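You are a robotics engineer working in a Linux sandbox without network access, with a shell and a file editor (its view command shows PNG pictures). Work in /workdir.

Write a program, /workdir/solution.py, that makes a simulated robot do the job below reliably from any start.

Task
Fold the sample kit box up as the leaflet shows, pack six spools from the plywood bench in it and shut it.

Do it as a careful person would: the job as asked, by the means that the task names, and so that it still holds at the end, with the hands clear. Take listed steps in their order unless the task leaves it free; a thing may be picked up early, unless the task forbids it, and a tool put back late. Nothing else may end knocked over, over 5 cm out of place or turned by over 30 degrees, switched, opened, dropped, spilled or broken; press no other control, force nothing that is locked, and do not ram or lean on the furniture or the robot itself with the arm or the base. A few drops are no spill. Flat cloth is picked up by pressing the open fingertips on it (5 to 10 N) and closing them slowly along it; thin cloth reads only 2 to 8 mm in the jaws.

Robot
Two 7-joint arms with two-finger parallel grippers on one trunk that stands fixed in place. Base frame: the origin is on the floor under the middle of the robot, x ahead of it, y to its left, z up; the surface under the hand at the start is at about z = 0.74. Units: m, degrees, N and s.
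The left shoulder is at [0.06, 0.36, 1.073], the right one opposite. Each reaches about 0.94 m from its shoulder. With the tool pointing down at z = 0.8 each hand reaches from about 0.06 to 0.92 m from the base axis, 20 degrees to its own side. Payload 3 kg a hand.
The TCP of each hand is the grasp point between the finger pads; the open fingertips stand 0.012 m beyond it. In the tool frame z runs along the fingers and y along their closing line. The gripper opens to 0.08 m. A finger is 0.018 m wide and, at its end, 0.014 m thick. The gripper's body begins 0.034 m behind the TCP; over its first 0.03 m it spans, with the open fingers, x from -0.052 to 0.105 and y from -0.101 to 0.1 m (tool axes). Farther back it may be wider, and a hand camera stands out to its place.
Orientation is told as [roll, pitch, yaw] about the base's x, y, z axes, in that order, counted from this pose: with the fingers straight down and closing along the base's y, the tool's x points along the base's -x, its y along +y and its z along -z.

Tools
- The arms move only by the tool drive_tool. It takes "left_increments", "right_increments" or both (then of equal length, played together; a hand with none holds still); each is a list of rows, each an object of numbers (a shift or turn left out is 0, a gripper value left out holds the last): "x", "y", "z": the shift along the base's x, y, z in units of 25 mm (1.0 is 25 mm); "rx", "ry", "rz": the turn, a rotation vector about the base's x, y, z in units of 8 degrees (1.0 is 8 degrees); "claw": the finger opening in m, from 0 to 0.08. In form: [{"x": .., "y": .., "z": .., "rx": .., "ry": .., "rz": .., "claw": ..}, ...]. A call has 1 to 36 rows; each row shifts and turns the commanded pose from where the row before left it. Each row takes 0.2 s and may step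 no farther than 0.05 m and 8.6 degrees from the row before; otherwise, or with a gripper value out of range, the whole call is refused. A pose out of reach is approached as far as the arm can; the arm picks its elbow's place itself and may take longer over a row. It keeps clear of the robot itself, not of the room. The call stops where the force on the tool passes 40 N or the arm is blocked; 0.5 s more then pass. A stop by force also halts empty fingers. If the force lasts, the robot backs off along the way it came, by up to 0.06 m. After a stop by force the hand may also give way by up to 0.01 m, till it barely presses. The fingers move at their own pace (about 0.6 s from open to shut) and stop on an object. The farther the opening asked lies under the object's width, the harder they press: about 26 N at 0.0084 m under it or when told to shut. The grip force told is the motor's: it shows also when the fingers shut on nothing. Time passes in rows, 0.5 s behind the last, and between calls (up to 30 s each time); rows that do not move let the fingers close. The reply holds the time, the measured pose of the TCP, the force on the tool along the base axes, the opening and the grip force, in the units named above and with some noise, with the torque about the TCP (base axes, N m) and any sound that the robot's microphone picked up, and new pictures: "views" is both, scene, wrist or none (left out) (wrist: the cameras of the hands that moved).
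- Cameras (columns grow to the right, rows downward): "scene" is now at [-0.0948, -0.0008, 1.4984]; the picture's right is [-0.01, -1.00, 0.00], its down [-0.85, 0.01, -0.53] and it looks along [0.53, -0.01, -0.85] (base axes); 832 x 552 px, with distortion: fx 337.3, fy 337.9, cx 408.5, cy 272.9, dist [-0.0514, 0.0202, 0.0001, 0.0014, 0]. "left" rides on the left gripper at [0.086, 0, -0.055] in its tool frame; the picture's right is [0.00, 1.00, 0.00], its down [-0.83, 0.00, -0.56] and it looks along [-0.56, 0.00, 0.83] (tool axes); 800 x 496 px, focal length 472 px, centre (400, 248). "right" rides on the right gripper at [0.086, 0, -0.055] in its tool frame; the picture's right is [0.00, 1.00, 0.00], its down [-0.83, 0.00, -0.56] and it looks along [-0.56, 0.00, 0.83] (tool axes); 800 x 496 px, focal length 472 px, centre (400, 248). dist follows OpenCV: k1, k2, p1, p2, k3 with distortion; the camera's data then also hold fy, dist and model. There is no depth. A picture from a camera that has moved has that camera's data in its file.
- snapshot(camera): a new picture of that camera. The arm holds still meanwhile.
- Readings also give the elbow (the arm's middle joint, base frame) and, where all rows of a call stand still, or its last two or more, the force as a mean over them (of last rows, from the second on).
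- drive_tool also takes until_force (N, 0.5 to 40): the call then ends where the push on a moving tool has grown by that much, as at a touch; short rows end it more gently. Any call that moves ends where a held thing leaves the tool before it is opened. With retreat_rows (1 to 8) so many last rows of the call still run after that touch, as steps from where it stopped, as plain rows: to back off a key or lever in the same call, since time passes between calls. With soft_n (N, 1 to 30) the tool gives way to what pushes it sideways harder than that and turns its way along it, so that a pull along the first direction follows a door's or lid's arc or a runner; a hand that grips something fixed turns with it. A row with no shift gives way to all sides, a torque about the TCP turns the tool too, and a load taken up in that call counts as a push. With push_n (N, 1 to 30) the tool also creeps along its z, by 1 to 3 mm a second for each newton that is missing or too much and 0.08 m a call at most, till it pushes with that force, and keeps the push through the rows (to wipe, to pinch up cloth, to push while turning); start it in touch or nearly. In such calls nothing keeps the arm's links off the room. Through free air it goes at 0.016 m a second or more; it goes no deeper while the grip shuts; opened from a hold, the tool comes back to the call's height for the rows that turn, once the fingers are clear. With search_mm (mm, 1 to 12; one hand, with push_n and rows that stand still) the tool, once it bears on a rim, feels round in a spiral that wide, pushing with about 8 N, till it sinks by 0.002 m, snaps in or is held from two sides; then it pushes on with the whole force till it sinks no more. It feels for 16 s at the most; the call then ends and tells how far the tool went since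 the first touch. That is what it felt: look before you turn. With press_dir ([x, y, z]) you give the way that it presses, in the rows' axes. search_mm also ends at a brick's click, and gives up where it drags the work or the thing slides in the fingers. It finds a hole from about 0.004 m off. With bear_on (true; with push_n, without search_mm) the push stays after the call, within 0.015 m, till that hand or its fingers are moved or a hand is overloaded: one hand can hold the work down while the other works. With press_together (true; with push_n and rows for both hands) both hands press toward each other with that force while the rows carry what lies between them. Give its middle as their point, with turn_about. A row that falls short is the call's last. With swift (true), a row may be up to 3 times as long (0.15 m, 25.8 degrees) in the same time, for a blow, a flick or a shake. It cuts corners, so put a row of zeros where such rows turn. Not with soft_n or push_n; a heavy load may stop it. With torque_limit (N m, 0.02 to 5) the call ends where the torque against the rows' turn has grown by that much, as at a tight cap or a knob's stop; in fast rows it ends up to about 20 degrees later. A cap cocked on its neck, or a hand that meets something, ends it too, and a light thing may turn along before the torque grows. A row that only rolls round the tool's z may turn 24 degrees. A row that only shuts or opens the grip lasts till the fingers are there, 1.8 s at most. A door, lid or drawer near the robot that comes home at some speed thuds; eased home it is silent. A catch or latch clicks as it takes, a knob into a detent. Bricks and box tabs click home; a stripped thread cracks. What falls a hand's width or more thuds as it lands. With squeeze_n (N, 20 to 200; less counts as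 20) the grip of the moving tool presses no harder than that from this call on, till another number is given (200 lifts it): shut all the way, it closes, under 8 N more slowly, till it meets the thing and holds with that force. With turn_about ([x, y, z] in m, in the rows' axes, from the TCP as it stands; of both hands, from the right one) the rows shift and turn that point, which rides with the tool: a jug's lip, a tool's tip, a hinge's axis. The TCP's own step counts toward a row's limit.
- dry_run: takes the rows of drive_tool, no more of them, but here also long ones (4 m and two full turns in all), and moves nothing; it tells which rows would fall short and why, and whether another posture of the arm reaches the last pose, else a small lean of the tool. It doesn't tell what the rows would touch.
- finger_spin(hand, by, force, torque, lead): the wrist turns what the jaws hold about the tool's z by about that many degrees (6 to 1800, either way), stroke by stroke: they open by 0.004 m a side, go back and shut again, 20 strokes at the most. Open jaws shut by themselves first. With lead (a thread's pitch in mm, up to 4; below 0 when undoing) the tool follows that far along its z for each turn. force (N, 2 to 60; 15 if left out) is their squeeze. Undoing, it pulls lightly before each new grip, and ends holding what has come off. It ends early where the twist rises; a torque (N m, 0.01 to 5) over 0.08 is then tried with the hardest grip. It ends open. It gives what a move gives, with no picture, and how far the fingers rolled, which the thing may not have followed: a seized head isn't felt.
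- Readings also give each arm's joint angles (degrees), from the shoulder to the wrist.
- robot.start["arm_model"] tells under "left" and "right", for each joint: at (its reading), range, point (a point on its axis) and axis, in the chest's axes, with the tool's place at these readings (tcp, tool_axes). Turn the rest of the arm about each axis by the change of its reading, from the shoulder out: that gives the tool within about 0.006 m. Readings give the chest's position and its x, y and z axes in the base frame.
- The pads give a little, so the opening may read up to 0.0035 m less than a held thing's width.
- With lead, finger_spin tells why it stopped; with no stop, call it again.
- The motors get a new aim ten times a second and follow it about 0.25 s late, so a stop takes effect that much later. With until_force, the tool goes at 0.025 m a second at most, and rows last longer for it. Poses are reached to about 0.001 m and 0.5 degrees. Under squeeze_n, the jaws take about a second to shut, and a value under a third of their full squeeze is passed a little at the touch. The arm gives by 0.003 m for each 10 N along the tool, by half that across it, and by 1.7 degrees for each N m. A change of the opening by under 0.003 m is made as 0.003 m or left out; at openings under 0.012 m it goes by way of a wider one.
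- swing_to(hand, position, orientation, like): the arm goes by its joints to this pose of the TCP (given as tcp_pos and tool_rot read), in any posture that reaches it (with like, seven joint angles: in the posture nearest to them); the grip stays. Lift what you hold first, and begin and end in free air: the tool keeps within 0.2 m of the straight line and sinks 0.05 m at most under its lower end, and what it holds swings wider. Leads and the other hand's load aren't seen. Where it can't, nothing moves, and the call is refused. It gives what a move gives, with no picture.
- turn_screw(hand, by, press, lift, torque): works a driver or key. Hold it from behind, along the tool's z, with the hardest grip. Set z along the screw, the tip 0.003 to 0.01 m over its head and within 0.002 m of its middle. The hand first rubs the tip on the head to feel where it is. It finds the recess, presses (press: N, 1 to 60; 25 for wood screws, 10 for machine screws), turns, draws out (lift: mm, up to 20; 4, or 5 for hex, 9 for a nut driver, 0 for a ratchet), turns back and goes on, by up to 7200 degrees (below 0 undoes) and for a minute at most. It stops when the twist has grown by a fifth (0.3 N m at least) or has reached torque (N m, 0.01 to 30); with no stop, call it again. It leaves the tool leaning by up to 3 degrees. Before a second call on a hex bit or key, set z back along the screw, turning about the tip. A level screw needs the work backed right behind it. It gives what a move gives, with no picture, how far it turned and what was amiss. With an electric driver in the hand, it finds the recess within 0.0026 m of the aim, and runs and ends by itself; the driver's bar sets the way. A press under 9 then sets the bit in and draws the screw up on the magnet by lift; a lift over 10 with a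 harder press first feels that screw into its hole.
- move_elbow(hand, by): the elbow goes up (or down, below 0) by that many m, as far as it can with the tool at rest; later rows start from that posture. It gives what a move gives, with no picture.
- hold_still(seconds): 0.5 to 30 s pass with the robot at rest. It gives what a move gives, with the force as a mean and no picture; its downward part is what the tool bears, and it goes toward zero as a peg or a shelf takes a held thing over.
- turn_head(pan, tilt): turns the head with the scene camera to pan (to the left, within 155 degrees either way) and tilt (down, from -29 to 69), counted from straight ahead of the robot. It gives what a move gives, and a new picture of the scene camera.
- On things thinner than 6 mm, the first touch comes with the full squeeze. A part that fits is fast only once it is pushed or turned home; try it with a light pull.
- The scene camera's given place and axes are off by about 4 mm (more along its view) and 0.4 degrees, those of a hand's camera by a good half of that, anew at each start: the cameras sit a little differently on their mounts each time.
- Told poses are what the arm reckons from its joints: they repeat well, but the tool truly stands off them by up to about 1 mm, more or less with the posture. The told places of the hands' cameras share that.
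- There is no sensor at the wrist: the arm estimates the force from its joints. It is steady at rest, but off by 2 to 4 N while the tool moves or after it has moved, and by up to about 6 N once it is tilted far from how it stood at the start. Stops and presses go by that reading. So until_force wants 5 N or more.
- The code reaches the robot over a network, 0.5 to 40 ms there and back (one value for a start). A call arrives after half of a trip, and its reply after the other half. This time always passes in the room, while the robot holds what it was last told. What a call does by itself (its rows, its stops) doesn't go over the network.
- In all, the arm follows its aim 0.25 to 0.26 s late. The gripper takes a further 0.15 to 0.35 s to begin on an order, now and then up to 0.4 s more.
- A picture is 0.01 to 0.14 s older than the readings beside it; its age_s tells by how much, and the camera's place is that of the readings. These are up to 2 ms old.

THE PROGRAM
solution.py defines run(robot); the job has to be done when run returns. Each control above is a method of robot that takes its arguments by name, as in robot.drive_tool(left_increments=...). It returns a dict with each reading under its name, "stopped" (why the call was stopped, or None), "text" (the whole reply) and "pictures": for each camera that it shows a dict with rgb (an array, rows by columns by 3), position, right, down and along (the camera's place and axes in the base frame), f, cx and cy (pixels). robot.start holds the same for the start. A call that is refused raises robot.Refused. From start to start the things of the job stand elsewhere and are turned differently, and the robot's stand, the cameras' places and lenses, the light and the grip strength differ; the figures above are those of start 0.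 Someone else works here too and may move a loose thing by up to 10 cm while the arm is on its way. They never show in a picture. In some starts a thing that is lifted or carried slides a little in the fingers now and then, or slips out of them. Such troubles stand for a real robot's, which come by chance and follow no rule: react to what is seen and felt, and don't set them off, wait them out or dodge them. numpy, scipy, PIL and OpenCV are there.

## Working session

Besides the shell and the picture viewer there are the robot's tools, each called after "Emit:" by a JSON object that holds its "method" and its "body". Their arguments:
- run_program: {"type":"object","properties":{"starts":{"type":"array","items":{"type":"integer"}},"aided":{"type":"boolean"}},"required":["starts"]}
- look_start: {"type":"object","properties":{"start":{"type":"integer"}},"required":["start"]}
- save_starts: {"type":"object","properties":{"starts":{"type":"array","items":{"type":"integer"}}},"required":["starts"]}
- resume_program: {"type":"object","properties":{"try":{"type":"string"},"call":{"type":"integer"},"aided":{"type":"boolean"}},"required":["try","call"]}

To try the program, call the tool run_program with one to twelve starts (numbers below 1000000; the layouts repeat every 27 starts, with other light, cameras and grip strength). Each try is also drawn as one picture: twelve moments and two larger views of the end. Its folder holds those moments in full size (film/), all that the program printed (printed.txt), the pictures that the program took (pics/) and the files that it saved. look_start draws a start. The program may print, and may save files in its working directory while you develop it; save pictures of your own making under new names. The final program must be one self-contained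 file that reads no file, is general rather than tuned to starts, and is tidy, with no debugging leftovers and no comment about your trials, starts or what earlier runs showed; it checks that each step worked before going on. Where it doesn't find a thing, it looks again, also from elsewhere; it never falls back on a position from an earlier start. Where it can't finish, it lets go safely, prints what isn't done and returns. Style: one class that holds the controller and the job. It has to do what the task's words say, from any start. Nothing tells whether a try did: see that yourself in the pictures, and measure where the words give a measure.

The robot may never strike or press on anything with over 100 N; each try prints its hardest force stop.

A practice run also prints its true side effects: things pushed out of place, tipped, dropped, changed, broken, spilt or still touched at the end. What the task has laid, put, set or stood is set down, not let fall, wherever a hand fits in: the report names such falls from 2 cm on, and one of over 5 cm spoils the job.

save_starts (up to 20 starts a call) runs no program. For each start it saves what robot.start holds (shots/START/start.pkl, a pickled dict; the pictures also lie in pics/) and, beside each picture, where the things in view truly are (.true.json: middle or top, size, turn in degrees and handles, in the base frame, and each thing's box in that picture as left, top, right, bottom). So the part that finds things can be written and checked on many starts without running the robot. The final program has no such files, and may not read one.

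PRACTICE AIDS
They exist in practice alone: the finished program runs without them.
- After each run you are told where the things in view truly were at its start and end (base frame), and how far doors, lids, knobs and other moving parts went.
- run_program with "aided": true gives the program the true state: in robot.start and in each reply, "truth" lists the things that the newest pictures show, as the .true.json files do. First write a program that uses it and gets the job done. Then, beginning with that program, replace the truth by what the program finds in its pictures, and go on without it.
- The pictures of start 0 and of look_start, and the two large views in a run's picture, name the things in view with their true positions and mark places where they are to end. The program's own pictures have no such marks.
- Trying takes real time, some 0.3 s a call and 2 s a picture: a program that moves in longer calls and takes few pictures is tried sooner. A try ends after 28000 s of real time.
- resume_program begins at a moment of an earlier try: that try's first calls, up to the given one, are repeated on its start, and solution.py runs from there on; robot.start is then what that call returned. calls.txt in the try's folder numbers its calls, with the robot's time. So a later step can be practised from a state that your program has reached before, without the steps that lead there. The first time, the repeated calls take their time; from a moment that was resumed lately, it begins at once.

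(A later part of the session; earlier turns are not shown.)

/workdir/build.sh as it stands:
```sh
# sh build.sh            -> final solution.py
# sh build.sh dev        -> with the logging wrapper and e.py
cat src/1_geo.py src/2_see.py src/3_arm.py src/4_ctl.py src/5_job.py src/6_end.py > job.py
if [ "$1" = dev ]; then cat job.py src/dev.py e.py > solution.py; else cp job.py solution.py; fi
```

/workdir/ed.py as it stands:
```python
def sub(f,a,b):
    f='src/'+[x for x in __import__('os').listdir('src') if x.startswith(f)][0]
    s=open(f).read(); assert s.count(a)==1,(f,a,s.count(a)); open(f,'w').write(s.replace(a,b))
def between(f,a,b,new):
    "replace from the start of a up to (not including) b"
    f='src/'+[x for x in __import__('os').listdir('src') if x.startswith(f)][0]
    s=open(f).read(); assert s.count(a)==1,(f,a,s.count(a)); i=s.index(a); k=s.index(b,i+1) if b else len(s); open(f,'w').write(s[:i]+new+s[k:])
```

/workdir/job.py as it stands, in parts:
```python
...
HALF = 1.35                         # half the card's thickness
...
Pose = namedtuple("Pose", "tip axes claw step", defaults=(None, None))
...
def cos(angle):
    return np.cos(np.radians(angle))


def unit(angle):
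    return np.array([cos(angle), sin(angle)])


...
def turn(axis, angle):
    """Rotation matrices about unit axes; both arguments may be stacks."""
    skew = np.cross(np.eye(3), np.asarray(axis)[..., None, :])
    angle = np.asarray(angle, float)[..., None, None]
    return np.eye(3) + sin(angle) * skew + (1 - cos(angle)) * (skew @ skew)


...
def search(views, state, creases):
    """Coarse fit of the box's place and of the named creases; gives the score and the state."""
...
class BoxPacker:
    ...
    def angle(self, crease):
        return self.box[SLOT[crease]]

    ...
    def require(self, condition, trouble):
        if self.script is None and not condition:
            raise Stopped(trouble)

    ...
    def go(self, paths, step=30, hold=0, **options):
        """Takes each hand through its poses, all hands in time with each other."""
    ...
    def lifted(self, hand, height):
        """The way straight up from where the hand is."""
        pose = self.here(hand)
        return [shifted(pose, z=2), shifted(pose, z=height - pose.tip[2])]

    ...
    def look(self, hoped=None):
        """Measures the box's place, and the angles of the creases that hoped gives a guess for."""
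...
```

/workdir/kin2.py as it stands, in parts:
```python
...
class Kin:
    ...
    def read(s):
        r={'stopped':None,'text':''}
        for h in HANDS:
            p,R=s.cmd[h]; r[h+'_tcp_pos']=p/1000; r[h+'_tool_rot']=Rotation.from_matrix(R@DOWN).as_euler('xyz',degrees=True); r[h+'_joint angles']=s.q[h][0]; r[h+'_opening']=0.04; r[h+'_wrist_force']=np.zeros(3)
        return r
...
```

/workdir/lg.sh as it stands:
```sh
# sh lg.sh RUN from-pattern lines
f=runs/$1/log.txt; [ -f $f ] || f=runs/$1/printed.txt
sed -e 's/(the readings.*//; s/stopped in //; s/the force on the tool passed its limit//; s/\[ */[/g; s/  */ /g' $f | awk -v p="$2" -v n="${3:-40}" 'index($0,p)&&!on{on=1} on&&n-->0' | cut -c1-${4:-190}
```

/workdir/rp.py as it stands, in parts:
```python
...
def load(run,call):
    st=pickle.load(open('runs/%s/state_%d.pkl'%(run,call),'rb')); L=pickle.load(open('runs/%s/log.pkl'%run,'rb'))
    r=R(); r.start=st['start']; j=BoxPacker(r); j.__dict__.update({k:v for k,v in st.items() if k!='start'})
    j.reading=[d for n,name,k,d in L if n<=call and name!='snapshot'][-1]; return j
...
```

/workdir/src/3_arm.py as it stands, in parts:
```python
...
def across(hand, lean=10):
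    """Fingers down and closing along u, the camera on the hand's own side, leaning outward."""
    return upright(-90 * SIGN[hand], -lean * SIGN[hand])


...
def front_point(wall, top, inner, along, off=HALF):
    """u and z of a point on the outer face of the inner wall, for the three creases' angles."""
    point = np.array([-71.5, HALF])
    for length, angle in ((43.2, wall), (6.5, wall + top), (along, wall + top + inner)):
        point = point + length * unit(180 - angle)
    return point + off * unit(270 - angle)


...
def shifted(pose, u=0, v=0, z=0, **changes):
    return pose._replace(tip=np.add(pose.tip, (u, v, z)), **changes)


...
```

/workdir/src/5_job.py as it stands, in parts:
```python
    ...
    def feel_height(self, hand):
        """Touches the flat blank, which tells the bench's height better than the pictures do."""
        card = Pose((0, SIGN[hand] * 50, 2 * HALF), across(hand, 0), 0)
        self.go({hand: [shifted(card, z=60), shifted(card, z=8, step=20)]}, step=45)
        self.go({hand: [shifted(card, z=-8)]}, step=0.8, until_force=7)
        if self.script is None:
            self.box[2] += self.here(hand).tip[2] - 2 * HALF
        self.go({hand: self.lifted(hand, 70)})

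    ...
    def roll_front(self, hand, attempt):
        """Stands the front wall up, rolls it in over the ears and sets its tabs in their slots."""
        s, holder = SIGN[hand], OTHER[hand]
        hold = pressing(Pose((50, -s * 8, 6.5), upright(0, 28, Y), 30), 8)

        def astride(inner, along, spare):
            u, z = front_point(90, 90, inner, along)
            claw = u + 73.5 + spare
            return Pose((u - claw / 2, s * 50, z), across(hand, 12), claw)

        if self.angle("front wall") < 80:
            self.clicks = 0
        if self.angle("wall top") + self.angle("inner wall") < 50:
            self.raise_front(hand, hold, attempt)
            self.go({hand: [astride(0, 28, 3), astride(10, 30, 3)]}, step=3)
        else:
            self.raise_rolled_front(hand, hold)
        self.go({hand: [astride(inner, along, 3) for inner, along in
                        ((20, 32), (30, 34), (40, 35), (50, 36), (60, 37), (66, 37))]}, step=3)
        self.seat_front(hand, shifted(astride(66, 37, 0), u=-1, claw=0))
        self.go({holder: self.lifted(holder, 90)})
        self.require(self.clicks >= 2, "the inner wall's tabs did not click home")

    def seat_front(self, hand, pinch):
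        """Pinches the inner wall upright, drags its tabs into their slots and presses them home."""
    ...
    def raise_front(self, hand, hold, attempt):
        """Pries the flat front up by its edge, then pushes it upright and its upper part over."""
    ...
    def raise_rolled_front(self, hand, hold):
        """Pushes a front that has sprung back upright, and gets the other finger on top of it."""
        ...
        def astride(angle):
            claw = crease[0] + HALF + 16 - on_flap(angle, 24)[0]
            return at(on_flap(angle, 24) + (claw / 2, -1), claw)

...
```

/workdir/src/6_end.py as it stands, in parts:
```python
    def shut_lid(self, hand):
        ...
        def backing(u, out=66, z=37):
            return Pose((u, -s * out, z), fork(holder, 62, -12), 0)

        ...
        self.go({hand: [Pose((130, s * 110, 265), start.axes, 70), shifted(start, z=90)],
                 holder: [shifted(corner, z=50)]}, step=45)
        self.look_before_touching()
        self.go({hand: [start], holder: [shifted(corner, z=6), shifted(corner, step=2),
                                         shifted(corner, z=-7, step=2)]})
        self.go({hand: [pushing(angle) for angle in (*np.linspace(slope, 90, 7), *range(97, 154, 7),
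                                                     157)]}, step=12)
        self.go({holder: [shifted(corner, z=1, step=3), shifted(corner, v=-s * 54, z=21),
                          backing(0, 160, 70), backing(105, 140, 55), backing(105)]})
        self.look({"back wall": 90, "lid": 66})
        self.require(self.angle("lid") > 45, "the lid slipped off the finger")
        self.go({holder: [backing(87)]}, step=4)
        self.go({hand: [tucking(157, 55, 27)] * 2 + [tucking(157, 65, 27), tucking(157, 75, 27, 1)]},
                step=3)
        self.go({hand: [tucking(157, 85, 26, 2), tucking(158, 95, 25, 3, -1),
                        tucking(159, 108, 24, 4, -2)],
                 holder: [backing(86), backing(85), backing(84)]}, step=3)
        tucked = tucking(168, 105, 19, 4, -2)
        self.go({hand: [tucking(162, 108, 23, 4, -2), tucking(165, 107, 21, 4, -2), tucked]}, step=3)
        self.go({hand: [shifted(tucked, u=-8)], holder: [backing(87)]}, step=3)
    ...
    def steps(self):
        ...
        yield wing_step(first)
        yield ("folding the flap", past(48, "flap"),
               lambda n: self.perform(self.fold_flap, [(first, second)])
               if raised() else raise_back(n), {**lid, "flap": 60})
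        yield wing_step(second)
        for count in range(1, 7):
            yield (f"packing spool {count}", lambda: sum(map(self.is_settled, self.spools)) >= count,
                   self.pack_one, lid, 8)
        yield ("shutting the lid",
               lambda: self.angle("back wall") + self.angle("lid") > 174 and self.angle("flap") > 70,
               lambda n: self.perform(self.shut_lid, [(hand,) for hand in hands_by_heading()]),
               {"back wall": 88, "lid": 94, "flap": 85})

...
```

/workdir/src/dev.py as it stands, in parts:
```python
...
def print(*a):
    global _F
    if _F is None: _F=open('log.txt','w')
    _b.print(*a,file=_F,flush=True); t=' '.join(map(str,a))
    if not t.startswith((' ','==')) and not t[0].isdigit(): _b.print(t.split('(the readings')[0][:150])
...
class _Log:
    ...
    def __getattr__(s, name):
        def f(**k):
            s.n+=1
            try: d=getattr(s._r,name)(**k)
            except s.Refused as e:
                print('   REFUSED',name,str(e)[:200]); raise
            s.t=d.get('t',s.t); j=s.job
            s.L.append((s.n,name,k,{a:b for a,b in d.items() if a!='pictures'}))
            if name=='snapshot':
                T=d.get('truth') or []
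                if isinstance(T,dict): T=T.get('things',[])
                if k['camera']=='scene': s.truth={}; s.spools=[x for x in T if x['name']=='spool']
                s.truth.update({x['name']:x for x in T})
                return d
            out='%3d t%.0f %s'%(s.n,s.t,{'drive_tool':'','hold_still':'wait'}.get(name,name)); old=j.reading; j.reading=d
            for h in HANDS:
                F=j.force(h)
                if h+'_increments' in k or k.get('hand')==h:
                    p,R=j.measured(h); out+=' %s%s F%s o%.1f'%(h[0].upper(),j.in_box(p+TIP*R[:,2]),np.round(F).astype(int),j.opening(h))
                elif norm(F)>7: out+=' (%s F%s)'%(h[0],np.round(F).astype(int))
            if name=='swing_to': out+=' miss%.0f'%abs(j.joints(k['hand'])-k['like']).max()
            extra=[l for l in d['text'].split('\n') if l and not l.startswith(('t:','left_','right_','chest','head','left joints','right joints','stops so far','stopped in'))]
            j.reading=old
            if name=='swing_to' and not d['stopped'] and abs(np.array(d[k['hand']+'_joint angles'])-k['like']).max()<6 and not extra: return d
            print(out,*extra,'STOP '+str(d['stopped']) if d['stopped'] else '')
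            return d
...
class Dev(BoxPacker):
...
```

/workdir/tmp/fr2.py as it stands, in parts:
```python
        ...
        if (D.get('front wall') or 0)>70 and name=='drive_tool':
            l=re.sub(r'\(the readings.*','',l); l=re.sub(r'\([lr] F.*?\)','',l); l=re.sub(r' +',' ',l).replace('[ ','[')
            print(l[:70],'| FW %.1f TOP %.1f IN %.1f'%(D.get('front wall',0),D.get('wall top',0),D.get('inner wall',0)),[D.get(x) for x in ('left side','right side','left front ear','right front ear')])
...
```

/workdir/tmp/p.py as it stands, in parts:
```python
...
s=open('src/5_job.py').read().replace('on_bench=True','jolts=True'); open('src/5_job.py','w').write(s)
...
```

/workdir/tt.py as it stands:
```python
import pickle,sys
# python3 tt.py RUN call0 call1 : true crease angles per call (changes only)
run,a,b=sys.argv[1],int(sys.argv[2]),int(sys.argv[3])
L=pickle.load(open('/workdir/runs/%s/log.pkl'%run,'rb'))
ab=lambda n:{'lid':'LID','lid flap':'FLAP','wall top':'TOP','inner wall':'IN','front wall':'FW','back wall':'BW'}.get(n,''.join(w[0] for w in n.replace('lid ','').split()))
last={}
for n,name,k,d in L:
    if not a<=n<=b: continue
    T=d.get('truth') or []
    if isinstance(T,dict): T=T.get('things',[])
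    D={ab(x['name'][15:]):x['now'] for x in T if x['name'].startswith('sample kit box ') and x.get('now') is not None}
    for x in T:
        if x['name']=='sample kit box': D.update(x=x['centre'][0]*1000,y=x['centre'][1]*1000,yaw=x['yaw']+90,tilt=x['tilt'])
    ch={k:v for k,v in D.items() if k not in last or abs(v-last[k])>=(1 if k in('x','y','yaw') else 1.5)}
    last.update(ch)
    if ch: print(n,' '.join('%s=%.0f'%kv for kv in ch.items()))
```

```bash
cd /workdir && sh lg.sh 058_start57 "== shutting" 14 200; sh lg.sh 058_start33 "== rolling" 36 170
```

```text
== shutting the lid (call 398, t725)
 shut_lid['right'] merits[13]
401 t735 L[-76.7 86.2 102.4] F[-1 1 0] o0.0 R[184.6 19.8 210.1] F[0 0 1] o69.8 
 fit@404 ok 518/730 [494. 28.5 740.5 2.9] err[-0. -0.5 -0.1] t0
405 t738 L[-75.7 87.4 50.9] F[-1 4 22] o0.0 R[184.2 19.5 120.6] F[1 -1 1] o69.8 
406 t746 (l F[-1 4 22]) R[-68.6 19.8 88.5] F[1 0 2] o70.1 
407 t747 L[-76.8 86.6 51.8] F[0 1 -1] o9.9 STOP row 4 (left hand): at 40 N 
shutting the lid: row 4 (left hand): at 40 N 
408 t750 R[-72. 19.6 141.1] F[0 -1 2] o80.0 
409 t754 L[-76.7 128.8 80.7] F[0 -1 -1] o9.9 
410 t756 L[14. 239.8 243.5] F[1 1 -2] o9.9 R[-10.7 -250.1 237.7] F[-1 0 -1] o80.0 
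414 t763 L[13.5 249.7 238. ] F[0 0 -1] o80.0 R[-11.6 -249.1 237.7] F[0 0 3] o80.0 
 fit@417 ok*** 596/980 [495.5 25.2 740.5 3.2] err[0.5 -1.8 0.2] t0 BW=49(?)[31/55] LID=31(33)[37/78] FLAP=57(56)[60/66]
 shut_lid['right'] merits[13]
== rolling the front in (call 131, t236)
132 t242 swing_to L[148.2 217.8 239.5] F[-1 1 1] o79.7 miss6 
 roll_front['right', 0] merits[17]
134 t247 L[50. 8. 67.9] F[-1 0 -1] o30.1 R[-181.4 -49.6 79.9] F[0 0 -1] o0.0 
 fit@137 ok 252/292 [378.7 11.6 740.7 15.1] err[0.7 -1.4 0.1] t0
138 t252 L[51.1 7.6 7.2] F[0 1 3] o30.1 R[-181.2 -49.1 0.2] F[2 0 -1] o0.0 STOP row 23 (right hand): at 40 N 
139 t253 L[51. 7.7 7.3] F[1 0 2] o30.1 R[-181.1 -49.2 -0.6] F[0 -2 -2] o0.0 STOP row 1 (right hand): at 40 N 
140 t255 L[51.2 7.5 7.3] F[0 1 2] o30.1 R[-181.3 -50.8 -0.3] F[0 -1 -1] o0.0 STOP row 10 (right hand): at 40 N 
141 t257 L[51.2 7.6 7.3] F[0 0 2] o30.1 R[-181.4 -49.9 -0.5] F[0 -2 0] o0.0 STOP row 5 (right hand): at 40 N 
142 t258 L[51.3 7.6 7.3] F[-1 1 2] o30.1 R[-181.1 -50.1 -0.3] F[1 -1 0] o0.0 STOP row 6 (right hand): at 40 N 
rolling the front in: row 6 (right hand): at 40 N 
143 t262 L[75.1 7.7 53. ] F[0 1 0] o40.3 
144 t266 R[-181.1 -50.5 51. ] F[1 0 0] o9.9 
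145 t268 L[148. 218.1 238.1] F[-1 -1 0] o40.3 R[23.5 -264.7 237.5] F[0 -2 0] o9.9 
149 t274 L[153. 218.3 238.1] F[0 0 2] o80.0 R[23.9 -264. 238.1] F[0 0 0] o80.0 
 fit@152 ok*** 1184/1262 [381. 18.8 740.7 15.9] err[-0. -1.2 -0.1] t0 FW=-0(?)[64/67] TOP=1(?)[7/7] IN=0(?)[133/136]
 spools 6 err[2.3 1.2 2.2 1. 4.7 4.2] true 6 tilts [0, 0, 0, 0, 0, 0]
 roll_front['right', 1] merits[17]
156 t284 L[49.9 8.1 67.6] F[-1 -1 1] o29.5 R[-182.8 -50.5 80. ] F[0 1 -1] o0.0 
 fit@159 ok 255/294 [381.2 18.9 740.7 16. ] err[0.2 -1.1 0. ] t0
160 t289 L[51.2 7.1 7.3] F[3 1 7] o29.5 R[-181.8 -50.1 -0.3] F[-13 -2 11] o5.9 STOP row 23 (right hand): at 40 N 
161 t291 L[50.8 7.3 7.2] F[0 -1 2] o29.5 R[-180.8 -50.3 -0.6] F[0 0 -1] o0.0 STOP row 6 (right hand): at 40 N 
162 t294 L[50.9 7. 6.7] F[-5 4 26] o29.5 R[-181.2 -49.9 -0.8] F[0 0 3] o0.0 
163 t294 (l F[-5 5 26]) R[-180.8 -50.4 -0.7] F[0 0 0] o0.0 
164 t296 (l F[-3 3 26]) R[-177.5 -49.9 0.1] F[1 0 -1] o0.0 
165 t297 R[-176.2 -50.4 -0.6] F[0 -1 -1] o0.0 STOP row 3 (right hand): at 40 N 
166 t299 L[51.4 6.6 6.5] F[-2 2 28] o29.5 
167 t299 (l F[-2 2 28]) R[-175.6 -49.9 -0.5] F[-1 -1 -1] o0.0 
168 t301 (l F[-2 2 28]) R[-174.6 -50. -0.5] F[-7 -2 -1] o0.0 
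169 t302 (l F[-1 2 28]) R[-174.6 -50.1 -0.5] F[-6 -2 -1] o0.0 
170 t303 (l F[-1 2 28]) R[-174.3 -50.2 -0.5] F[-7 -2 0] o0.0 
171 t308 (l F[0 1 27]) R[-120.5 -50.4 81.2] F[-6 -1 5] o0.0 
172 t311 (l F[0 1 27]) R[-181.6 -50.1 22. ] F[1 -2 -1] o0.0 
 fit@175 ok*** 158/225 [386.5 22.9 740.7 16.2] err[0.5 -0.1 0.2] t0 FW=19(21)[20/21]
176 t319 (l F[0 0 26]) R[-62.8 -49.6 49.1] F[-4 -1 5] o38.7 
177 t320 (l F[1 0 27]) R[-56.9 -49.7 43. ] F[-2 0 6] o41.2 
```

```bash
cd /workdir && for f in runs/05[348]_start*/log.txt; do grep -H -v "^ *[0-9]\|^  \|^==\|^end" $f | sed -e 's/(the readings.*//; s/stopped in //; s/the force on the tool passed its limit//; s/runs.//; s/.log.txt//' | cut -c1-130; done | grep "^058\|moved\|where it was" | sort | uniq -c | head -70; cat runs/058_start54/printed.txt | tail -12; ls runs/058_start54
```

```text
      7 053_start0:packing spool 2: the spool is not where it was
      8 053_start9:packing spool 6: it found no way there; nothing moved
      1 054_start31:packing spool 1: the spool is not where it was
      1 054_start31:packing spool 2: the spool is not where it was
      1 054_start31:packing spool 3: the spool is not where it was
      4 054_start31:packing spool 4: the spool is not where it was
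      2 054_start31:packing spool 5: the spool is not where it was
      8 054_start31:packing spool 6: the spool is not where it was
      2 054_start39:packing spool 1: the spool is not where it was
      1 054_start39:packing spool 2: the spool is not where it was
      1 054_start39:packing spool 3: the spool is not where it was
      6 054_start39:packing spool 4: the spool is not where it was
      8 054_start39:packing spool 5: the spool is not where it was
      1 054_start40:packing spool 4: the spool is not where it was
      1 054_start40:packing spool 5: the spool is not where it was
      1 058_start33:The box is folded, packed and shut.
      1 058_start33:packing spool 6: no spool was seen that a hand has room to take
      1 058_start33:rolling the front in: row 6 (right hand):  at 40 N 
      1 058_start54:Not done: shutting the lid, and all that follows it.
      1 058_start54:While carrying a spool: row 5 (left hand): the held thing left the tool; the commanded pose is now the measured one
      1 058_start54:packing spool 2: the spool has slipped out of the grip
      1 058_start54:packing spool 4: the spool is not in the grip
      1 058_start56:The box is folded, packed and shut.
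      1 058_start56:rolling the front in: the inner wall's tabs did not click home
      1 058_start57:The box is folded, packed and shut.
      1 058_start57:shutting the lid: row 4 (left hand):  at 40 N 
      1 058_start58:The box is folded, packed and shut.
      1 058_start59:The box is folded, packed and shut.
      1 058_start61:Not done: rolling the front in, and all that follows it.
      4 058_start61:rolling the front in: the inner wall's tabs did not click home
      1 058_start63:The box is folded, packed and shut.
      1 058_start64:Not done: shutting the lid, and all that follows it.
      4 058_start64:shutting the lid: the pictures do not show the box as it should be
      1 058_start65:The box is folded, packed and shut.
      1 058_start65:While carrying a spool: row 11 (right hand): the held thing left the tool; the commanded pose is now the measured one
      1 058_start65:While carrying a spool: row 4 (left hand): the held thing left the tool; the commanded pose is now the measured one
      1 058_start65:While carrying a spool: row 4 (right hand): the held thing left the tool; the commanded pose is now the measured one
      2 058_start65:packing spool 4: the spool has slipped out of the grip
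      1 058_start65:packing spool 5: the spool has slipped out of the grip
      1 058_start65:shutting the lid: the pictures do not show the box as it should be
      1 058_start66:Not done: shutting the lid, and all that follows it.
      4 058_start66:shutting the lid: the pictures do not show the box as it should be
      1 058_start82:The box is folded, packed and shut.
While carrying a spool: stopped in row 5 (left hand): the held thing left the tool; the commanded pose is now the measured one
packing spool 2: the spool has slipped out of the grip
packing spool 4: the spool is not in the grip
Not done: shutting the lid, and all that follows it.
end call 558 t1007 cpu104
calls.txt
film
film.png
log.pkl
log.txt
pics
printed.txt
solution.py
state_106.pkl
state_132.pkl
state_169.pkl
state_188.pkl
state_216.pkl
state_22.pkl
state_246.pkl
state_274.pkl
state_293.pkl
state_328.pkl
state_350.pkl
state_387.pkl
state_406.pkl
state_431.pkl
state_51.pkl
state_558.pkl
state_80.pkl
```

```bash
cd /workdir && sh lg.sh 058_start54 "== packing spool 2" 42 190 | sed 's/STOP.*the force on the tool changed.*/touch/'; sh lg.sh 058_start33 "== packing spool 6" 48 190 | sed 's/STOP.*the force on the tool changed.*/touch/'
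```

```text
== packing spool 2 (call 293, t553)
 move_spool['left', [488.0, 175.0, 765.0], [27.0, 52.0, 27.0], -120, -135, 0] merits[25]
296 t561 L[121.5 183.2 101.6] F[0 -1 0] o58.0 R[51. -326.7 238.2] F[0 -1 -1] o79.7 
298 t562 L[122.8 183.7 37.8] F[1 -1 -1] o58.0 
299 t564 L[123.1 183.7 11.2] F[2 0 1] o58.0 
300 t566 L[123.1 183.8 11.2] F[3 0 1] o42.8 
301 t567 L[90.2 205.2 60.4] F[3 -1 -2] o0.0 STOP row 5 (left hand): the held thing left the tool; the commanded pose is now the measured one
While carrying a spool: row 5 (left hand): the held thing left the tool; the commanded pose is now the measured one
packing spool 2: the spool has slipped out of the grip
302 t571 L[89.5 205.3 111.8] F[1 0 -2] o10.0 
303 t572 L[108.8 241. 238.1] F[1 -1 -1] o10.0 R[58.5 -256.7 238.3] F[0 0 0] o79.7 
306 t577 L[109. 240.1 237.8] F[2 0 0] o80.1 R[58.2 -257. 238. ] F[-1 1 0] o79.7 
 fit@309 ok*** 906/1024 [386.2 -19. 740.6 5.8] err[0.2 -0. -0.2] t0 BW=46(?)[49/67] LID=0(1)[77/85]
 move_spool['left', [508.0, 189.0, 765.0], [27.0, 52.0, 27.0], -120, -135, 0] merits[25]
312 t587 L[142.8 195.2 101. ] F[-1 1 0] o58.0 R[50.6 -326.8 238.2] F[1 2 -1] o79.7 
314 t588 L[141.5 193.8 38.2] F[1 1 1] o58.0 
315 t590 L[141.2 193.8 10.7] F[2 -1 0] o58.0 
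316 t592 L[141.2 193.8 10.7] F[2 -1 0] o42.8 
317 t594 L[-22.9 135.1 60.3] F[0 0 -2] o42.8 
319 t596 L[27.5 52. 60.5] F[1 -2 -2] o42.8 
320 t599 L[27.5 51.4 14.1] F[2 0 0] o42.8 touch
321 t602 L[-23.5 52.6 124.8] F[3 -2 0] o49.0 
322 t604 L[108. 241.4 237.8] F[1 -1 -2] o49.0 R[58. -257.2 237.8] F[-1 -1 -1] o79.7 
325 t609 L[108.1 240. 237.8] F[1 -1 -2] o79.9 R[57.8 -257.5 238.2] F[0 1 0] o79.7 
 fit@328 ok*** 862/1024 [385.7 -18.4 740.6 5.9] err[0.7 0.6 -0.1] t0 BW=46(?)[49/65] LID=0(0)[72/85]
== packing spool 3 (call 328, t609)
 move_spool['right', [514.0, -206.0, 765.0], [27.0, -52.0, 27.0], -45, -45, 0] merits[25]
331 t619 L[116.3 309.4 238.1] F[0 -1 0] o79.9 R[107.9 -200.6 100.3] F[0 0 0] o57.8 
333 t620 R[108. -198.6 38.5] F[0 0 0] o57.8 
334 t622 R[107.9 -197.9 11.2] F[2 0 0] o57.8 
335 t624 R[107.9 -197.8 11.4] F[2 0 1] o42.7 
336 t626 R[-22.8 -134.9 60.3] F[2 -2 -2] o42.7 
338 t628 R[27.3 -52.4 60.2] F[-1 1 -1] o42.7 
339 t631 R[26.8 -51.8 14.3] F[-1 -2 0] o42.7 touch
340 t634 R[-22.8 -52. 125.4] F[1 -1 -1] o48.6 
341 t636 L[109.5 239.7 237.7] F[0 1 -2] o79.9 R[58.3 -258. 238.9] F[1 0 -2] o48.6 
346 t644 swing_to R[57.8 -255.9 238.2] F[0 0 -3] o48.6 miss7 
347 t645 L[109.7 240. 238.1] F[1 -1 -1] o79.9 R[57.7 -256.9 238.3] F[0 0 -2] o79.7 
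 fit@350 ok*** 864/1026 [385.9 -18.5 740.6 5.9] err[0.9 0.5 -0.1] t0 BW=45(?)[51/67] LID=0(0)[78/85]
== packing spool 4 (call 350, t645)
355 t659 swing_to R[58. -257.3 238.2] F[0 -1 -1] o79.7 miss7 
 move_spool['left', [242.0, 186.0, 765.0], [-23.0, 52.0, 27.0], -45, -45, 14] merits[-17, -17, -17, 21]
== packing spool 6 (call 414, t754)
packing spool 6: no spool was seen that a hand has room to take
415 t758 L[175. 203.6 238.1] F[0 -1 0] o80.0 R[10.7 -268.6 237.9] F[2 -1 1] o80.0 
 fit@418 ok 956/1122 [372.2 11.7 740.7 19.3] err[0.2 -1.3 0.3] t0 BW=46(?)[47/54] LID=3(3)[67/77]
 shift_box['left', np.float64(-23.215605512905825)] merits[25]
421 t767 L[-68.7 0.4 91.3] F[0 0 0] o23.6 R[-13.1 -334.6 238.3] F[1 -1 0] o80.0 
 fit@424 ok 352/407 [371.5 11.9 740.7 19.4] err[-0.5 -1.1 0.4] t0
425 t768 L[-68.1 0.3 51.8] F[-1 0 1] o23.6 
426 t770 L[-68.3 0.1 31.6] F[0 0 0] o23.6 
427 t771 L[-68.5 0.1 31.7] F[0 -1 0] o9.3 
428 t774 L[-68.7 -22.3 91.7] F[0 0 0] o24.2 
429 t777 L[174.8 223.6 237.3] F[0 1 1] o24.2 R[10.1 -245.4 238. ] F[-2 0 -2] o80.0 
431 t780 L[174.7 225.9 237. ] F[0 -1 1] o79.7 R[10.7 -245.8 237.8] F[1 -1 -1] o80.0 
 fit@434 ok*** 964/1110 [378.4 -9.2 740.7 19.8] err[-0.6 -0.2 -0.2] t0 BW=44(?)[45/59] LID=4(3)[77/87]
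 move_spool['left', [442.0, 193.0, 765.0], [27.0, 0.0, 27.0], -60, -45, 0] merits[25]
437 t790 L[128.8 169.2 101.5] F[0 1 1] o57.7 R[-22.3 -332.4 238.1] F[0 -1 -1] o80.0 
439 t791 L[128.9 168.5 38.1] F[-1 1 0] o57.7 
440 t793 L[128.9 168.4 10.9] F[-1 0 2] o57.7 
441 t794 L[128.9 168.5 10.9] F[-1 0 2] o43.1 
442 t798 L[-23.6 134.5 59.6] F[0 0 0] o43.1 
444 t800 L[25.8 -0.2 60.2] F[0 0 0] o43.1 
445 t803 L[26.6 -0. 13.9] F[-1 0 2] o43.1 touch
446 t806 L[-22.3 0.7 124.8] F[0 0 0] o49.0 
447 t808 L[171.5 204.3 237.1] F[-1 0 -1] o49.0 R[1.8 -266.1 238.3] F[0 -1 -1] o80.0 
450 t813 L[171. 204.5 238.1] F[0 0 0] o80.0 R[1.6 -266.3 237.8] F[1 -1 0] o80.0 
 fit@453 ok*** 975/1133 [378.5 -9.4 740.7 19.8] err[-0.5 -0.4 -0.2] t0 BW=45(?)[47/57] LID=3(3)[80/90]
== shutting the lid (call 453, t813)
455 t822 swing_to R[1.4 -256.6 243.6] F[0 -4 2] o80.0 miss13 
 shut_lid['left'] merits[-11, 13]
456 t825 L[180.3 -20.1 213.3] F[0 0 0] o70.1 R[-75.7 -86. 102.7] F[0 -3 3] o0.0 
 fit@459 ok 451/532 [378.2 -8.7 740.7 19.7] err[-0.8 0.3 -0.3] t0
460 t828 L[180.3 -19.7 123.9] F[1 0 1] o70.1 R[-74.3 -87.5 51. ] F[-4 -6 24] o0.0 
461 t836 L[-68.8 -19.8 88.4] F[2 0 3] o70.1 (r F[-3 -6 24]) 
462 t839 R[105.7 -65.8 37. ] F[-1 -4 3] o0.0 
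 fit@465 ok*** 75/101 [377.6 -7.2 740.7 19.9] err[-1.4 0.8 -0.1] t0 BW=91(91)[42/47] LID=66(66)[8/10]
466 t842 R[88. -65.8 37. ] F[0 -3 4] o0.0 
467 t844 L[-44.4 -19.7 81. ] F[-2 0 1] o48.4 
468 t847 L[-29. -19. 70.7] F[-4 1 1] o49.0 R[86. -67.1 36.7] F[5 -3 1] o0.0 
469 t848 L[-32.6 -19.2 57.2] F[-4 1 4] o49.3 
470 t849 L[-39.7 -19.2 56.6] F[2 0 1] o48.4 R[87.5 -66.3 36.9] F[0 -4 3] o0.0 
471 t851 L[-57.2 -19.3 51.2] F[2 0 2] o80.0 
472 t852 L[-57. -19.5 42.9] F[-1 0 4] o79.7 
473 t860 wait 
474 t862 R[104.9 -150.1 69.1] F[-1 -3 3] o0.0 
475 t864 L[-57.5 -19.2 110. ] F[-1 0 0] o80.0 
476 t866 L[171.2 203.1 238. ] F[-1 0 0] o80.0 R[-1.4 -258.1 244.1] F[1 -4 3] o0.0 
479 t871 L[171. 201.8 238.3] F[0 0 0] o80.0 R[2. -268.5 238.4] F[0 -1 1] o80.0 
 fit@482 ok*** 703/805 [377.3 -9.1 740.7 18.9] err[-0.7 -0.1 -0.1] t0 BW=87(87)[158/185] LID=92(95)[64/65] FLAP=90(85)[0/2]
```

```bash
cd /workdir && sh lg.sh 058_start54 "== packing spool 4" 28 190 | sed 's/STOP.*the force on the tool changed.*/touch/'; cat > tmp/spl.py <<'EOF'
import pickle,sys,numpy as np
run,a,b=sys.argv[1],int(sys.argv[2]),int(sys.argv[3])
L=pickle.load(open('/workdir/runs/%s/log.pkl'%run,'rb')); last=[]
for n,name,k,d in L:
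    if not a<=n<=b: continue
    T=d.get('truth') or []
    if isinstance(T,dict): T=T.get('things',[])
    S=[(np.round(np.array(x['centre'])*1000),x['tilt']) for x in T if x['name']=='spool']
    new=[s for s in S if all(np.abs(s[0]-o[0]).max()>2 or abs(s[1]-o[1])>3 for o in last)]
    if new: print(n,name,[(s[0].astype(int).tolist(),s[1]) for s in new],d.get('heard',''))
    last+=new
EOF
python3 tmp/spl.py 058_start54 0 380
```

```text
== packing spool 4 (call 350, t645)
355 t659 swing_to R[58. -257.3 238.2] F[0 -1 -1] o79.7 miss7 
 move_spool['left', [242.0, 186.0, 765.0], [-23.0, 52.0, 27.0], -45, -45, 14] merits[-17, -17, -17, 21]
356 t661 L[-122.4 217.8 101.2] F[1 -2 0] o58.0 R[50.2 -326.8 237.9] F[1 3 0] o79.7 
358 t662 L[-122.3 217.7 37.7] F[0 0 -1] o58.0 
359 t664 L[-122.9 217.7 11.1] F[0 -2 0] o58.0 
360 t665 L[-122.9 217.6 11. ] F[0 -2 0] o0.0 
packing spool 4: the spool is not in the grip
361 t669 L[-114.5 208.9 61.5] F[-1 -1 -2] o10.0 
362 t671 L[107.5 242.1 238.8] F[-1 -1 -1] o10.0 R[57.6 -257.2 238.5] F[0 -1 0] o79.7 
365 t676 L[109.4 240.1 238.2] F[0 1 -2] o80.1 R[57.9 -257.3 238. ] F[1 0 -1] o79.7 
 fit@368 ok*** 847/1030 [385.8 -18.5 740.6 5.9] err[0.8 0.5 -0.1] t0 BW=46(?)[49/70] LID=0(0)[75/85]
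 move_spool['left', [320.0, 227.0, 765.0], [-23.0, 52.0, 27.0], -45, -45, 0] merits[15]
371 t687 L[-39.5 252.3 101.3] F[0 -1 -1] o58.0 R[51.1 -327.2 238. ] F[1 -1 -1] o79.7 
373 t688 L[-41.4 250.1 37.4] F[0 0 0] o58.0 
374 t690 L[-41.2 249.6 10.5] F[0 1 0] o58.0 
375 t691 L[-41.2 249.6 10.5] F[0 1 0] o42.8 
376 t693 L[-22.8 134.7 60. ] F[1 1 -3] o42.8 
378 t695 L[-23.3 52.3 59.9] F[2 0 -2] o42.8 
379 t698 L[-22.6 51.9 13.5] F[2 0 -1] o42.8 touch
380 t700 L[-23.5 52.7 124.9] F[1 -1 -3] o49.0 
381 t702 L[108.7 240. 238.4] F[-1 -1 -1] o49.0 R[57.8 -257.3 238.4] F[0 -3 0] o79.7 
384 t707 L[109.9 239.9 238.3] F[1 1 -1] o79.9 R[57.5 -257. 238.1] F[0 -1 -1] o79.7 
 fit@387 ok* 892/1058 [385.9 -17.8 740.6 5.7] err[0.9 0.2 -0.3] t0 BW=45(?)[53/64] LID=0(0)[78/86]
== packing spool 5 (call 387, t707)
 move_spool['left', [324.0, 164.0, 765.0], [-23.0, 0.0, 27.0], -45, -45, 0] merits[25]
390 t715 L[-43.3 187.8 101. ] F[2 0 0] o58.0 R[51. -327.3 238.1] F[0 0 2] o79.7 
392 t716 L[-44.9 187.5 37.5] F[1 -1 0] o58.0 
1 snapshot [([489, 175, 752], 0), ([514, -206, 752], 0), ([347, -218, 752], 0), ([319, 225, 752], 0), ([241, 185, 752], 0), ([353, -297, 752], 0)] 
282 drive_tool [([377, -154, 801], 0)] 
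284 drive_tool [([369, -73, 801], 0)] 
285 drive_tool [([368, -73, 755], 0)] 
301 drive_tool [([507, 188, 752], 0)] 
317 drive_tool [([350, 113, 801], 0)] 
319 drive_tool [([408, 36, 802], 0)] 
320 drive_tool [([409, 35, 755], 0)] 
338 drive_tool [([419, -68, 801], 0)] 
339 drive_tool [([419, -68, 755], 0)] 
358 drive_tool [([323, 164, 752], 0)] 
378 drive_tool [([357, 31, 801], 0)] 
379 drive_tool [([358, 31, 755], 0)] 
```

```bash
cd /workdir && cat > tmp/slips.py <<'EOF'
import pickle,sys,glob,re,numpy as np
for f in sorted(glob.glob('runs/05[3-9]_start*/log.txt')+glob.glob('runs/06*_start*/log.txt')):
    lines=open(f).read().split('\n')
    n=sum('move_spool' in l for l in lines)
    out=[]
    for i,l in enumerate(lines):
        if re.match(r' *\d+ t',l) and 'left the tool' in l and any('move_spool' in x for x in lines[max(0,i-9):i]):
            g=[x for x in lines[max(0,i-6):i] if re.search(r'o4[123]\.',x)]
            sq=lambda s:re.sub(r' +',' ',re.sub(r'F\[.*?\]','',s)).replace('[ ','[')
            out.append('   grip %s -> %s'%(sq(g[0])[:42] if g else '?',sq(l)[:66]))
    print(f[5:-8],n,*['\n'+o for o in out]) if out else print(f[5:-8],n,end='; ')
EOF
python3 tmp/slips.py
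```

```text
053_start0 9; 053_start1 6; 053_start11 6; 053_start12 0; 053_start13 8 
   grip 412 t769 L[37.5 226.3 10.7] o42.8  -> 413 t771 L[18.7 197.2 61.7] o32.8 STOP stopped in row 5 (left hand 
   grip 428 t794 L[37.9 226.1 11.4] o42.8  -> 429 t796 L[-23.2 135.8 62.6] o18.2 STOP stopped in row 8 (left han
053_start2 6; 053_start4 0; 053_start5 0; 053_start6 7; 053_start7 0; 053_start8 0; 053_start9 6; 054_start27 0; 054_start29 0; 054_start30 0; 054_start31 22; 054_start32 7 
   grip 270 t526 R[-79.2 -173.8 11.2] o42.9  -> 271 t528 R[-45.6 -150.6 60.4] o18.7 STOP stopped in row 4 (right h
054_start33 0; 054_start34 0; 054_start35 6; 054_start36 0; 054_start37 0; 054_start39 22; 054_start40 9 
   grip 406 t738 R[208.2 -183.2 11.4] o42.6  -> 407 t740 R[85.7 -205.1 59.7] o18.3 STOP stopped in row 9 (right ha
058_start33 6; 058_start54 8 
   grip 300 t566 L[123.1 183.8 11.2] o42.8  -> 301 t567 L[90.2 205.2 60.4] o0.0 STOP stopped in row 5 (left hand)
058_start56 6; 058_start57 6; 058_start58 6; 058_start59 6; 058_start61 0; 058_start63 6; 058_start64 6; 058_start65 9 
   grip 326 t634 R[55.3 -291.8 10.9] o42.8  -> 327 t635 R[52.9 -279.5 60.1] o22.8 STOP stopped in row 4 (right ha 
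   grip 345 t666 L[148.9 181.8 11.4] o42.8  -> 346 t667 L[136.8 205.3 60.5] o7.8 STOP stopped in row 4 (left hand 
   grip 383 t732 R[55.7 -291.3 11.2] o42.8  -> 384 t735 R[-16.5 -142.9 59.8] o14.3 STOP stopped in row 11 (right 
058_start66 6; 058_start82 6; 
```

```bash
cd /workdir
python3 - <<'EOF'
from ed import *
between('5','        def astride(inner, along, spare):','        self.go({holder: self.lifted(holder, 90)})\n        self.require(self.clicks','''        def astride(inner, along, pitch=0, depth=0, spare=3):
            rear = front_point(90, 90, inner, along) - (0, depth)
            claw = (rear[0] + 73.5 + spare) / cos(pitch)
            u, z = rear - unit(pitch) * claw / 2
            return Pose((u, s * 50, z), turn(Y, -pitch) @ across(hand, 12), claw)

        if self.angle("front wall") < 80:
            self.clicks = 0
        if self.angle("wall top") + self.angle("inner wall") < 50:
            self.raise_front(hand, hold, attempt)
            # The wall's top bears on the ears: only a push close to it creases it fully.
            self.go({hand: [astride(0, 25, 9, -2, 1), astride(0, 24, 18, -1, 0),
                            astride(4, 18, 18, 2, 0), astride(10, 12, 18, 5, 0)]}, step=3, hold=5)
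            self.go({hand: [astride(12, 18, 12, 2, 1), astride(15, 25, 6, 1)]}, step=3)
        else:
            self.raise_rolled_front(hand, hold)
        self.go({hand: [astride(inner, along) for inner, along in
                        ((20, 32), (30, 34), (40, 35), (50, 36), (60, 37), (66, 37))]}, step=3)
        self.seat_front(hand, shifted(astride(66, 37, spare=0), u=-1, claw=0))
''')
sub('6','''                          backing(0, 160, 70), backing(105, 140, 55), backing(105)]})
        self.look({"back wall": 90, "lid": 66})
        self.require(self.angle("lid") > 45, "the lid slipped off the finger")
''','''                          backing(0, 160, 70), backing(105, 140, 55), backing(105)]}, jolts=True)
''')
sub('6','''        yield ("shutting the lid",
               lambda: self.angle("back wall") + self.angle("lid") > 174 and self.angle("flap") > 70,
''','''        yield ("shutting the lid", lambda: self.angle("back wall") + self.angle("lid") > 174,
''')
sub('5','SIGN[hand] * 50, 2 * HALF), across','SIGN[hand] * 20, 2 * HALF), across')
EOF
cat > e.py <<'EOF'
def run(robot):
    j=Dev(robot,'058_start61',122); j.until='raising the back'; j.run()
EOF
sh build.sh dev; head -3 runs/058_start61/calls.txt | cut -c1-200
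```

```text
1 0.1 s snapshot
2 0.2 s snapshot
3 0.3 s snapshot
```

Emit:
{"method": "resume_program", "body": {"try": "058_start61", "call": 122, "aided": true}}

```text
start 61: the program ran to its end; ended at 313 s after 48 calls; force stops 2, the hardest at 40 N; side effects: none; picture: runs/059_start61/film.png
truly, at the start (base frame, m): sample kit box middle [0.576, 0.013, 0.741], turned -85.0 degrees; spool middle [0.598, -0.302, 0.752], turned 30.0 degrees; sample kit box inside top [0.578, 0.013, 0.743], turned -85.0 degrees; spool middle [0.505, -0.229, 0.752], turned -19.0 degrees; spool middle [0.631, -0.2, 0.752], turned 38.0 degrees; spool middle [0.501, 0.255, 0.752], turned -96.0 degrees; spool middle [0.667, 0.229, 0.752], turned -35.0 degrees; spool middle [0.643, 0.309, 0.752], turned -46.0 degrees; sample kit box left back ear middle [0.659, 0.135, 0.741], turned to 0.0 degrees (shut 90.0, open 0.0); sample kit box left side middle [0.566, 0.128, 0.741], turned to 0.0 degrees (shut 90.0, open 0.0); sample kit box left lid wing middle [0.751, 0.133, 0.741], turned to 0.0 degrees (shut 90.0, open 0.0); sample kit box left front ear middle [0.471, 0.12, 0.741], turned to -0.0 degrees (shut 90.0, open 0.0); sample kit box back wall middle [0.669, 0.02, 0.741], turned to -0.0 degrees (shut 90.0, open 0.0); sample kit box lid middle [0.757, 0.027, 0.741], turned to 0.0 degrees (shut 90.0, open 0.0); sample kit box right side middle [0.585, -0.103, 0.741], turned to 0.0 degrees (shut 90.0, open 0.0); sample kit box right front ear middle [0.49, -0.11, 0.741], turned to -0.0 degrees (shut 90.0, open 0.0)
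truly, at the end (base frame, m): sample kit box middle [0.587, 0.016, 0.742], turned -85.0 degrees; spool middle [0.598, -0.302, 0.752], turned 30.0 degrees; sample kit box inside top [0.589, 0.017, 0.743], turned -85.0 degrees; spool middle [0.505, -0.229, 0.752], turned -19.0 degrees; spool middle [0.631, -0.2, 0.752], turned 38.0 degrees; spool middle [0.501, 0.255, 0.752], turned -96.0 degrees; spool middle [0.667, 0.229, 0.752], turned -35.0 degrees; spool middle [0.643, 0.309, 0.752], turned -46.0 degrees; sample kit box right side middle [0.596, -0.078, 0.763], turned to 89.1 degrees (shut 90.0, open 0.0); sample kit box left side middle [0.578, 0.11, 0.763], turned to 89.1 degrees (shut 90.0, open 0.0); sample kit box left back ear middle [0.65, 0.093, 0.763], turned to 86.3 degrees (shut 90.0, open 0.0); sample kit box right back ear middle [0.663, -0.047, 0.763], turned to 85.8 degrees (shut 90.0, open 0.0); sample kit box wall top middle [0.519, 0.01, 0.785], turned to 89.4 degrees (shut 90.0, open 0.0); sample kit box left lid wing middle [0.761, 0.139, 0.742], turned to 0.4 degrees (shut 90.0, open 0.0); sample kit box inner wall middle [0.523, 0.01, 0.763], turned to 89.6 degrees (shut 90.0, open 0.0); sample kit box front wall middle [0.516, 0.01, 0.763], turned to 89.3 degrees (shut 90.0, open 0.0)
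truly, parts that move: sample kit box left back ear turns from 90 (shut) to 0 (open) degrees: 0 at the start, -27.9 to 150.7 on the way, 86.3 at the end; sample kit box left side turns from 90 (shut) to 0 (open) degrees: 0 at the start, 0 to 146.2 on the way, 89.1 at the end; sample kit box left lid wing turns from 90 (shut) to 0 (open) degrees: 0 at the start, 0 to 0.5 on the way, 0.4 at the end; sample kit box left front ear turns from 90 (shut) to 0 (open) degrees: -0 at the start, -27.9 to 149.8 on the way, 89.5 at the end; sample kit box back wall turns from 90 (shut) to 0 (open) degrees: -0 at the start, -0.8 to 0.3 on the way, 0.1 at the end; sample kit box lid turns from 90 (shut) to 0 (open) degrees: 0 at the start, -0.1 to 0.7 on the way, -0.1 at the end; sample kit box right side turns from 90 (shut) to 0 (open) degrees: 0 at the start, 0 to 146.5 on the way, 89.1 at the end; sample kit box right front ear turns from 90 (shut) to 0 (open) degrees: -0 at the start, -27.9 to 149.9 on the way, 89.5 at the end
Not done: dev stop before raising the back wall, and all that follows it.
end call 170 t313 cpu6
```

```bash
cd /workdir; sh lg.sh 059_start61 "== rolling" 45 150 | cut -c1-150; python3 tt.py 059_start61 140 170
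```

```text
== rolling the front in (call 125, t232)
 roll_front['right', 0] merits[17]
128 t241 L[50. 8.2 69.1] F[-1 2 -2] o30.1 R[-181.9 -50.1 79.5] F[0 1 -1] o0.0 
 fit@131 ok 249/290 [579.2 13.8 741.4 4.5] err[0.2 0.8 0.5] t0
132 t246 L[51. 8.1 7.1] F[-6 5 17] o30.1 R[-181.2 -49.7 -1.1] F[1 1 3] o0.0 
133 t247 (l F[-6 5 17]) R[-181.7 -49.8 -1. ] F[0 2 0] o0.0 
134 t249 R[-178.4 -50. -1. ] F[-1 1 0] o8.8 STOP row 7 (right hand): at 40 N 
135 t250 L[51.6 7.8 6.8] F[-4 5 18] o30.1 
136 t252 R[-177.2 -50.1 -1.1] F[-1 0 0] o0.2 STOP row 2 (right hand): at 40 N 
137 t253 L[51.8 7.6 6.8] F[-7 6 19] o30.1 
138 t254 (l F[-6 6 19]) R[-177.5 -49.9 -1.1] F[-1 1 -1] o0.2 
139 t255 (l F[-6 5 18]) R[-174.9 -50.1 -1.2] F[0 2 0] o0.0 
140 t256 (l F[-5 5 18]) R[-172.9 -50. -0.9] F[-2 1 0] o0.0 
141 t258 (l F[-5 5 18]) R[-172.4 -49.8 -1. ] F[-4 0 -1] o0.0 
142 t258 (l F[-4 4 17]) R[-172.1 -49.9 -1. ] F[-5 0 0] o0.0 
143 t259 (l F[-3 4 17]) R[-171.2 -50.3 -0.9] F[-7 -1 0] o0.0 
144 t265 (l F[2 1 15]) R[-116.4 -50.2 80.9] F[-5 1 2] o0.0 
145 t268 (l F[0 2 17]) R[-181.1 -50.5 21. ] F[1 1 -1] o0.0 
 fit@148 ok*** 134/205 [587.1 16.2 741.4 4.9] err[0.1 0.2 -0.1] t0 FW=22(23)[21/21]
149 t276 (l F[1 1 16]) R[-61.8 -50.7 48.9] F[-3 0 3] o39.4 
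150 t279 (l F[1 2 16]) R[-61.7 -51. 41.2] F[2 -1 8] o23.9 
151 t280 (l F[2 1 15]) R[-57.9 -50.2 39.9] F[-4 0 4] o35.5 
152 t283 (l F[1 1 15]) R[-60.6 -50.8 14. ] F[4 2 2] o28.4 
153 t285 (l F[1 1 16]) R[-62.3 -50.9 13.2] F[-1 0 3] o20.3 
154 t287 (l F[1 1 15]) R[-64.7 -50.8 13.7] F[-3 1 6] o14.8 
155 t289 (l F[1 1 15]) R[-67.8 -50.6 13.2] F[-3 0 4] o9.4 
156 t293 (l F[2 1 15]) R[-67.6 -50.2 10.9] F[-3 0 24] o9.4 heard: click, click 
157 t295 (l F[1 2 15]) R[-68.5 -51.7 57.7] F[0 0 -1] o26.3 
158 t298 (l F[1 2 15]) R[-64.5 -45.8 47.2] F[-1 0 10] o0.0 
159 t301 (l F[2 1 15]) R[-64.1 -46.1 46.2] F[-4 -2 25] o0.0 
160 t302 (l F[1 2 16]) R[-65.5 -115.5 73.6] F[-1 1 -1] o0.0 
161 t304 L[46.4 4.1 89. ] F[-1 1 -2] o30.1 
162 t306 L[7.4 247. 237. ] F[-2 1 -1] o30.1 R[-29.3 -249. 238.5] F[2 1 -2] o0.0 
166 t312 L[13.3 247.9 238.1] F[-1 0 -1] o79.9 R[-29. -250.7 238.3] F[1 3 -1] o79.6 
 fit@169 ok 1048/1106 [587.8 18. 741.4 5. ] err[0.8 2. -0. ] t0 FW=89(89)[158/166]
 spools 6 err[1.3 1.5 1.3 1.2 3. 6.3] true 6 tilts [0, 0, 0, 0, 0, 0]
170 t313 L[21.6 247.6 238. ] F[-1 1 -1] o79.9 R[-22.1 -247.2 238.4] F[1 0 -2] o79.6 
Not done: dev stop before raising the back wall, and all that follows it.
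end call 170 t313 cpu6
140 BW=0 IN=-0 lbe=87 rbe=86 TOP=-0 FW=-0 ls=87 rfe=86 rs=86 LID=-0 x=585 y=16 yaw=5 tilt=0
142 x=586
144 IN=12 TOP=13 FW=52 x=587
145 IN=0 TOP=0 FW=23
146 lfe=86 lw=0
149 rfe=97 TOP=75 IN=13 FW=91 lfe=96
150 rfe=94 TOP=88 IN=9 FW=89 rs=89 ls=89 lfe=94 x=588
151 IN=13 FW=91 lfe=96
152 rfe=90 IN=57 FW=88 TOP=95 lfe=90 x=587
153 IN=72 FW=90 TOP=88
154 IN=96 TOP=73
155 IN=105 TOP=75 x=588
156 IN=100 TOP=81
158 IN=98
159 TOP=89 IN=90
161 x=587
```

```bash
cd /workdir && cat kk.sh; sh build.sh; (time sh kk.sh) 2>&1 | tail -40 | cut -c1-220
```

```text
export OMP_NUM_THREADS=1; (python3 kin2.py 0 1 2 3 4 5 6 > tmp/ka.txt 2>&1 & python3 kin2.py 7 8 9 10 11 12 13 > tmp/kb.txt 2>&1; wait); cat tmp/ka.txt tmp/kb.txt | grep -v "^    [1][0-9] "| sed -E 's/^(.{70}).*( [0-9.]+s \|.*)$/\1...\2/; s/(\[.{24}).*\]/\1/' | cut -c1-200
== fold_side 14 [15. 15. 15. 15. 15. 15. 
== face_box 112 [25. 25. 25. 25. 25. 25. 
== fold_ears 14 [17. 21. 25. 25. 25. 25. 
== roll_front 7 [18. 18. 18. 18. 18. 18. 
== raise_back 7 [25. 25. 25. 25. 25. 25. 
== fold_wing 14 [-12.   1.   5.  13.  21.
   -12 #5 r40,0,:-49 r30,0,:-27 r20,0,:-12 2.6s | l reach 30 @12% d81 | r leaf -12 @25% d178 | arms 53 @20% 9/5
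     1 #2 r40,0,:-33 r30,0,:-10 r20,0,:1 4.3s | l q2 24 @29% d66 | r leaf 1 @24% d111 | arms 72 @58% 9/10
     5 #6 r40,0,:-30 r30,0,:-5 r20,0,:5 3.1s | l reach 30 @10% d69 | r leaf 5 @23% d157 | arms 72 @57% 9/10
== fold_flap 7 [23. 25. 25. 25. 25. 25. 
== move_spool 42 [12. 15. 15. 18. 18. 20. 
== shut_lid 7 [13. 13. 13. 13. 13. 13. 
== fold_side 14 [15. 15. 15. 15. 15. 15. 
== face_box 112 [25. 25. 25. 25. 25. 25. 
== fold_ears 14 [12. 20. 25. 25. 25. 25. 
== roll_front 7 [18. 18. 18. 18. 18. 18. 
== raise_back 7 [25. 25. 25. 25. 25. 25. 
== fold_wing 14 [-9. 11. 13. 16. 17. 25. 
    -9 #13 l40,0,:-313 l30,0,:-23 l20,0,:-9 3.9s | l leaf -9 @25% d109 | r reach 30 @93% d77 | arms 72 @58% 10/9
== fold_flap 7 [16. 25. 25. 25. 25. 25. 
== move_spool 42 [15. 20. 20. 21. 21. 22. 
== shut_lid 7 [13. 13. 13. 13. 13. 13. 

real	4m38.914s
user	8m48.917s
sys	0m4.383s
```

```bash
cd /workdir && cat > e.py <<'EOF'
def run(robot):
    Dev(robot).run()
EOF
sh build.sh dev
```

```text
(no output)
```

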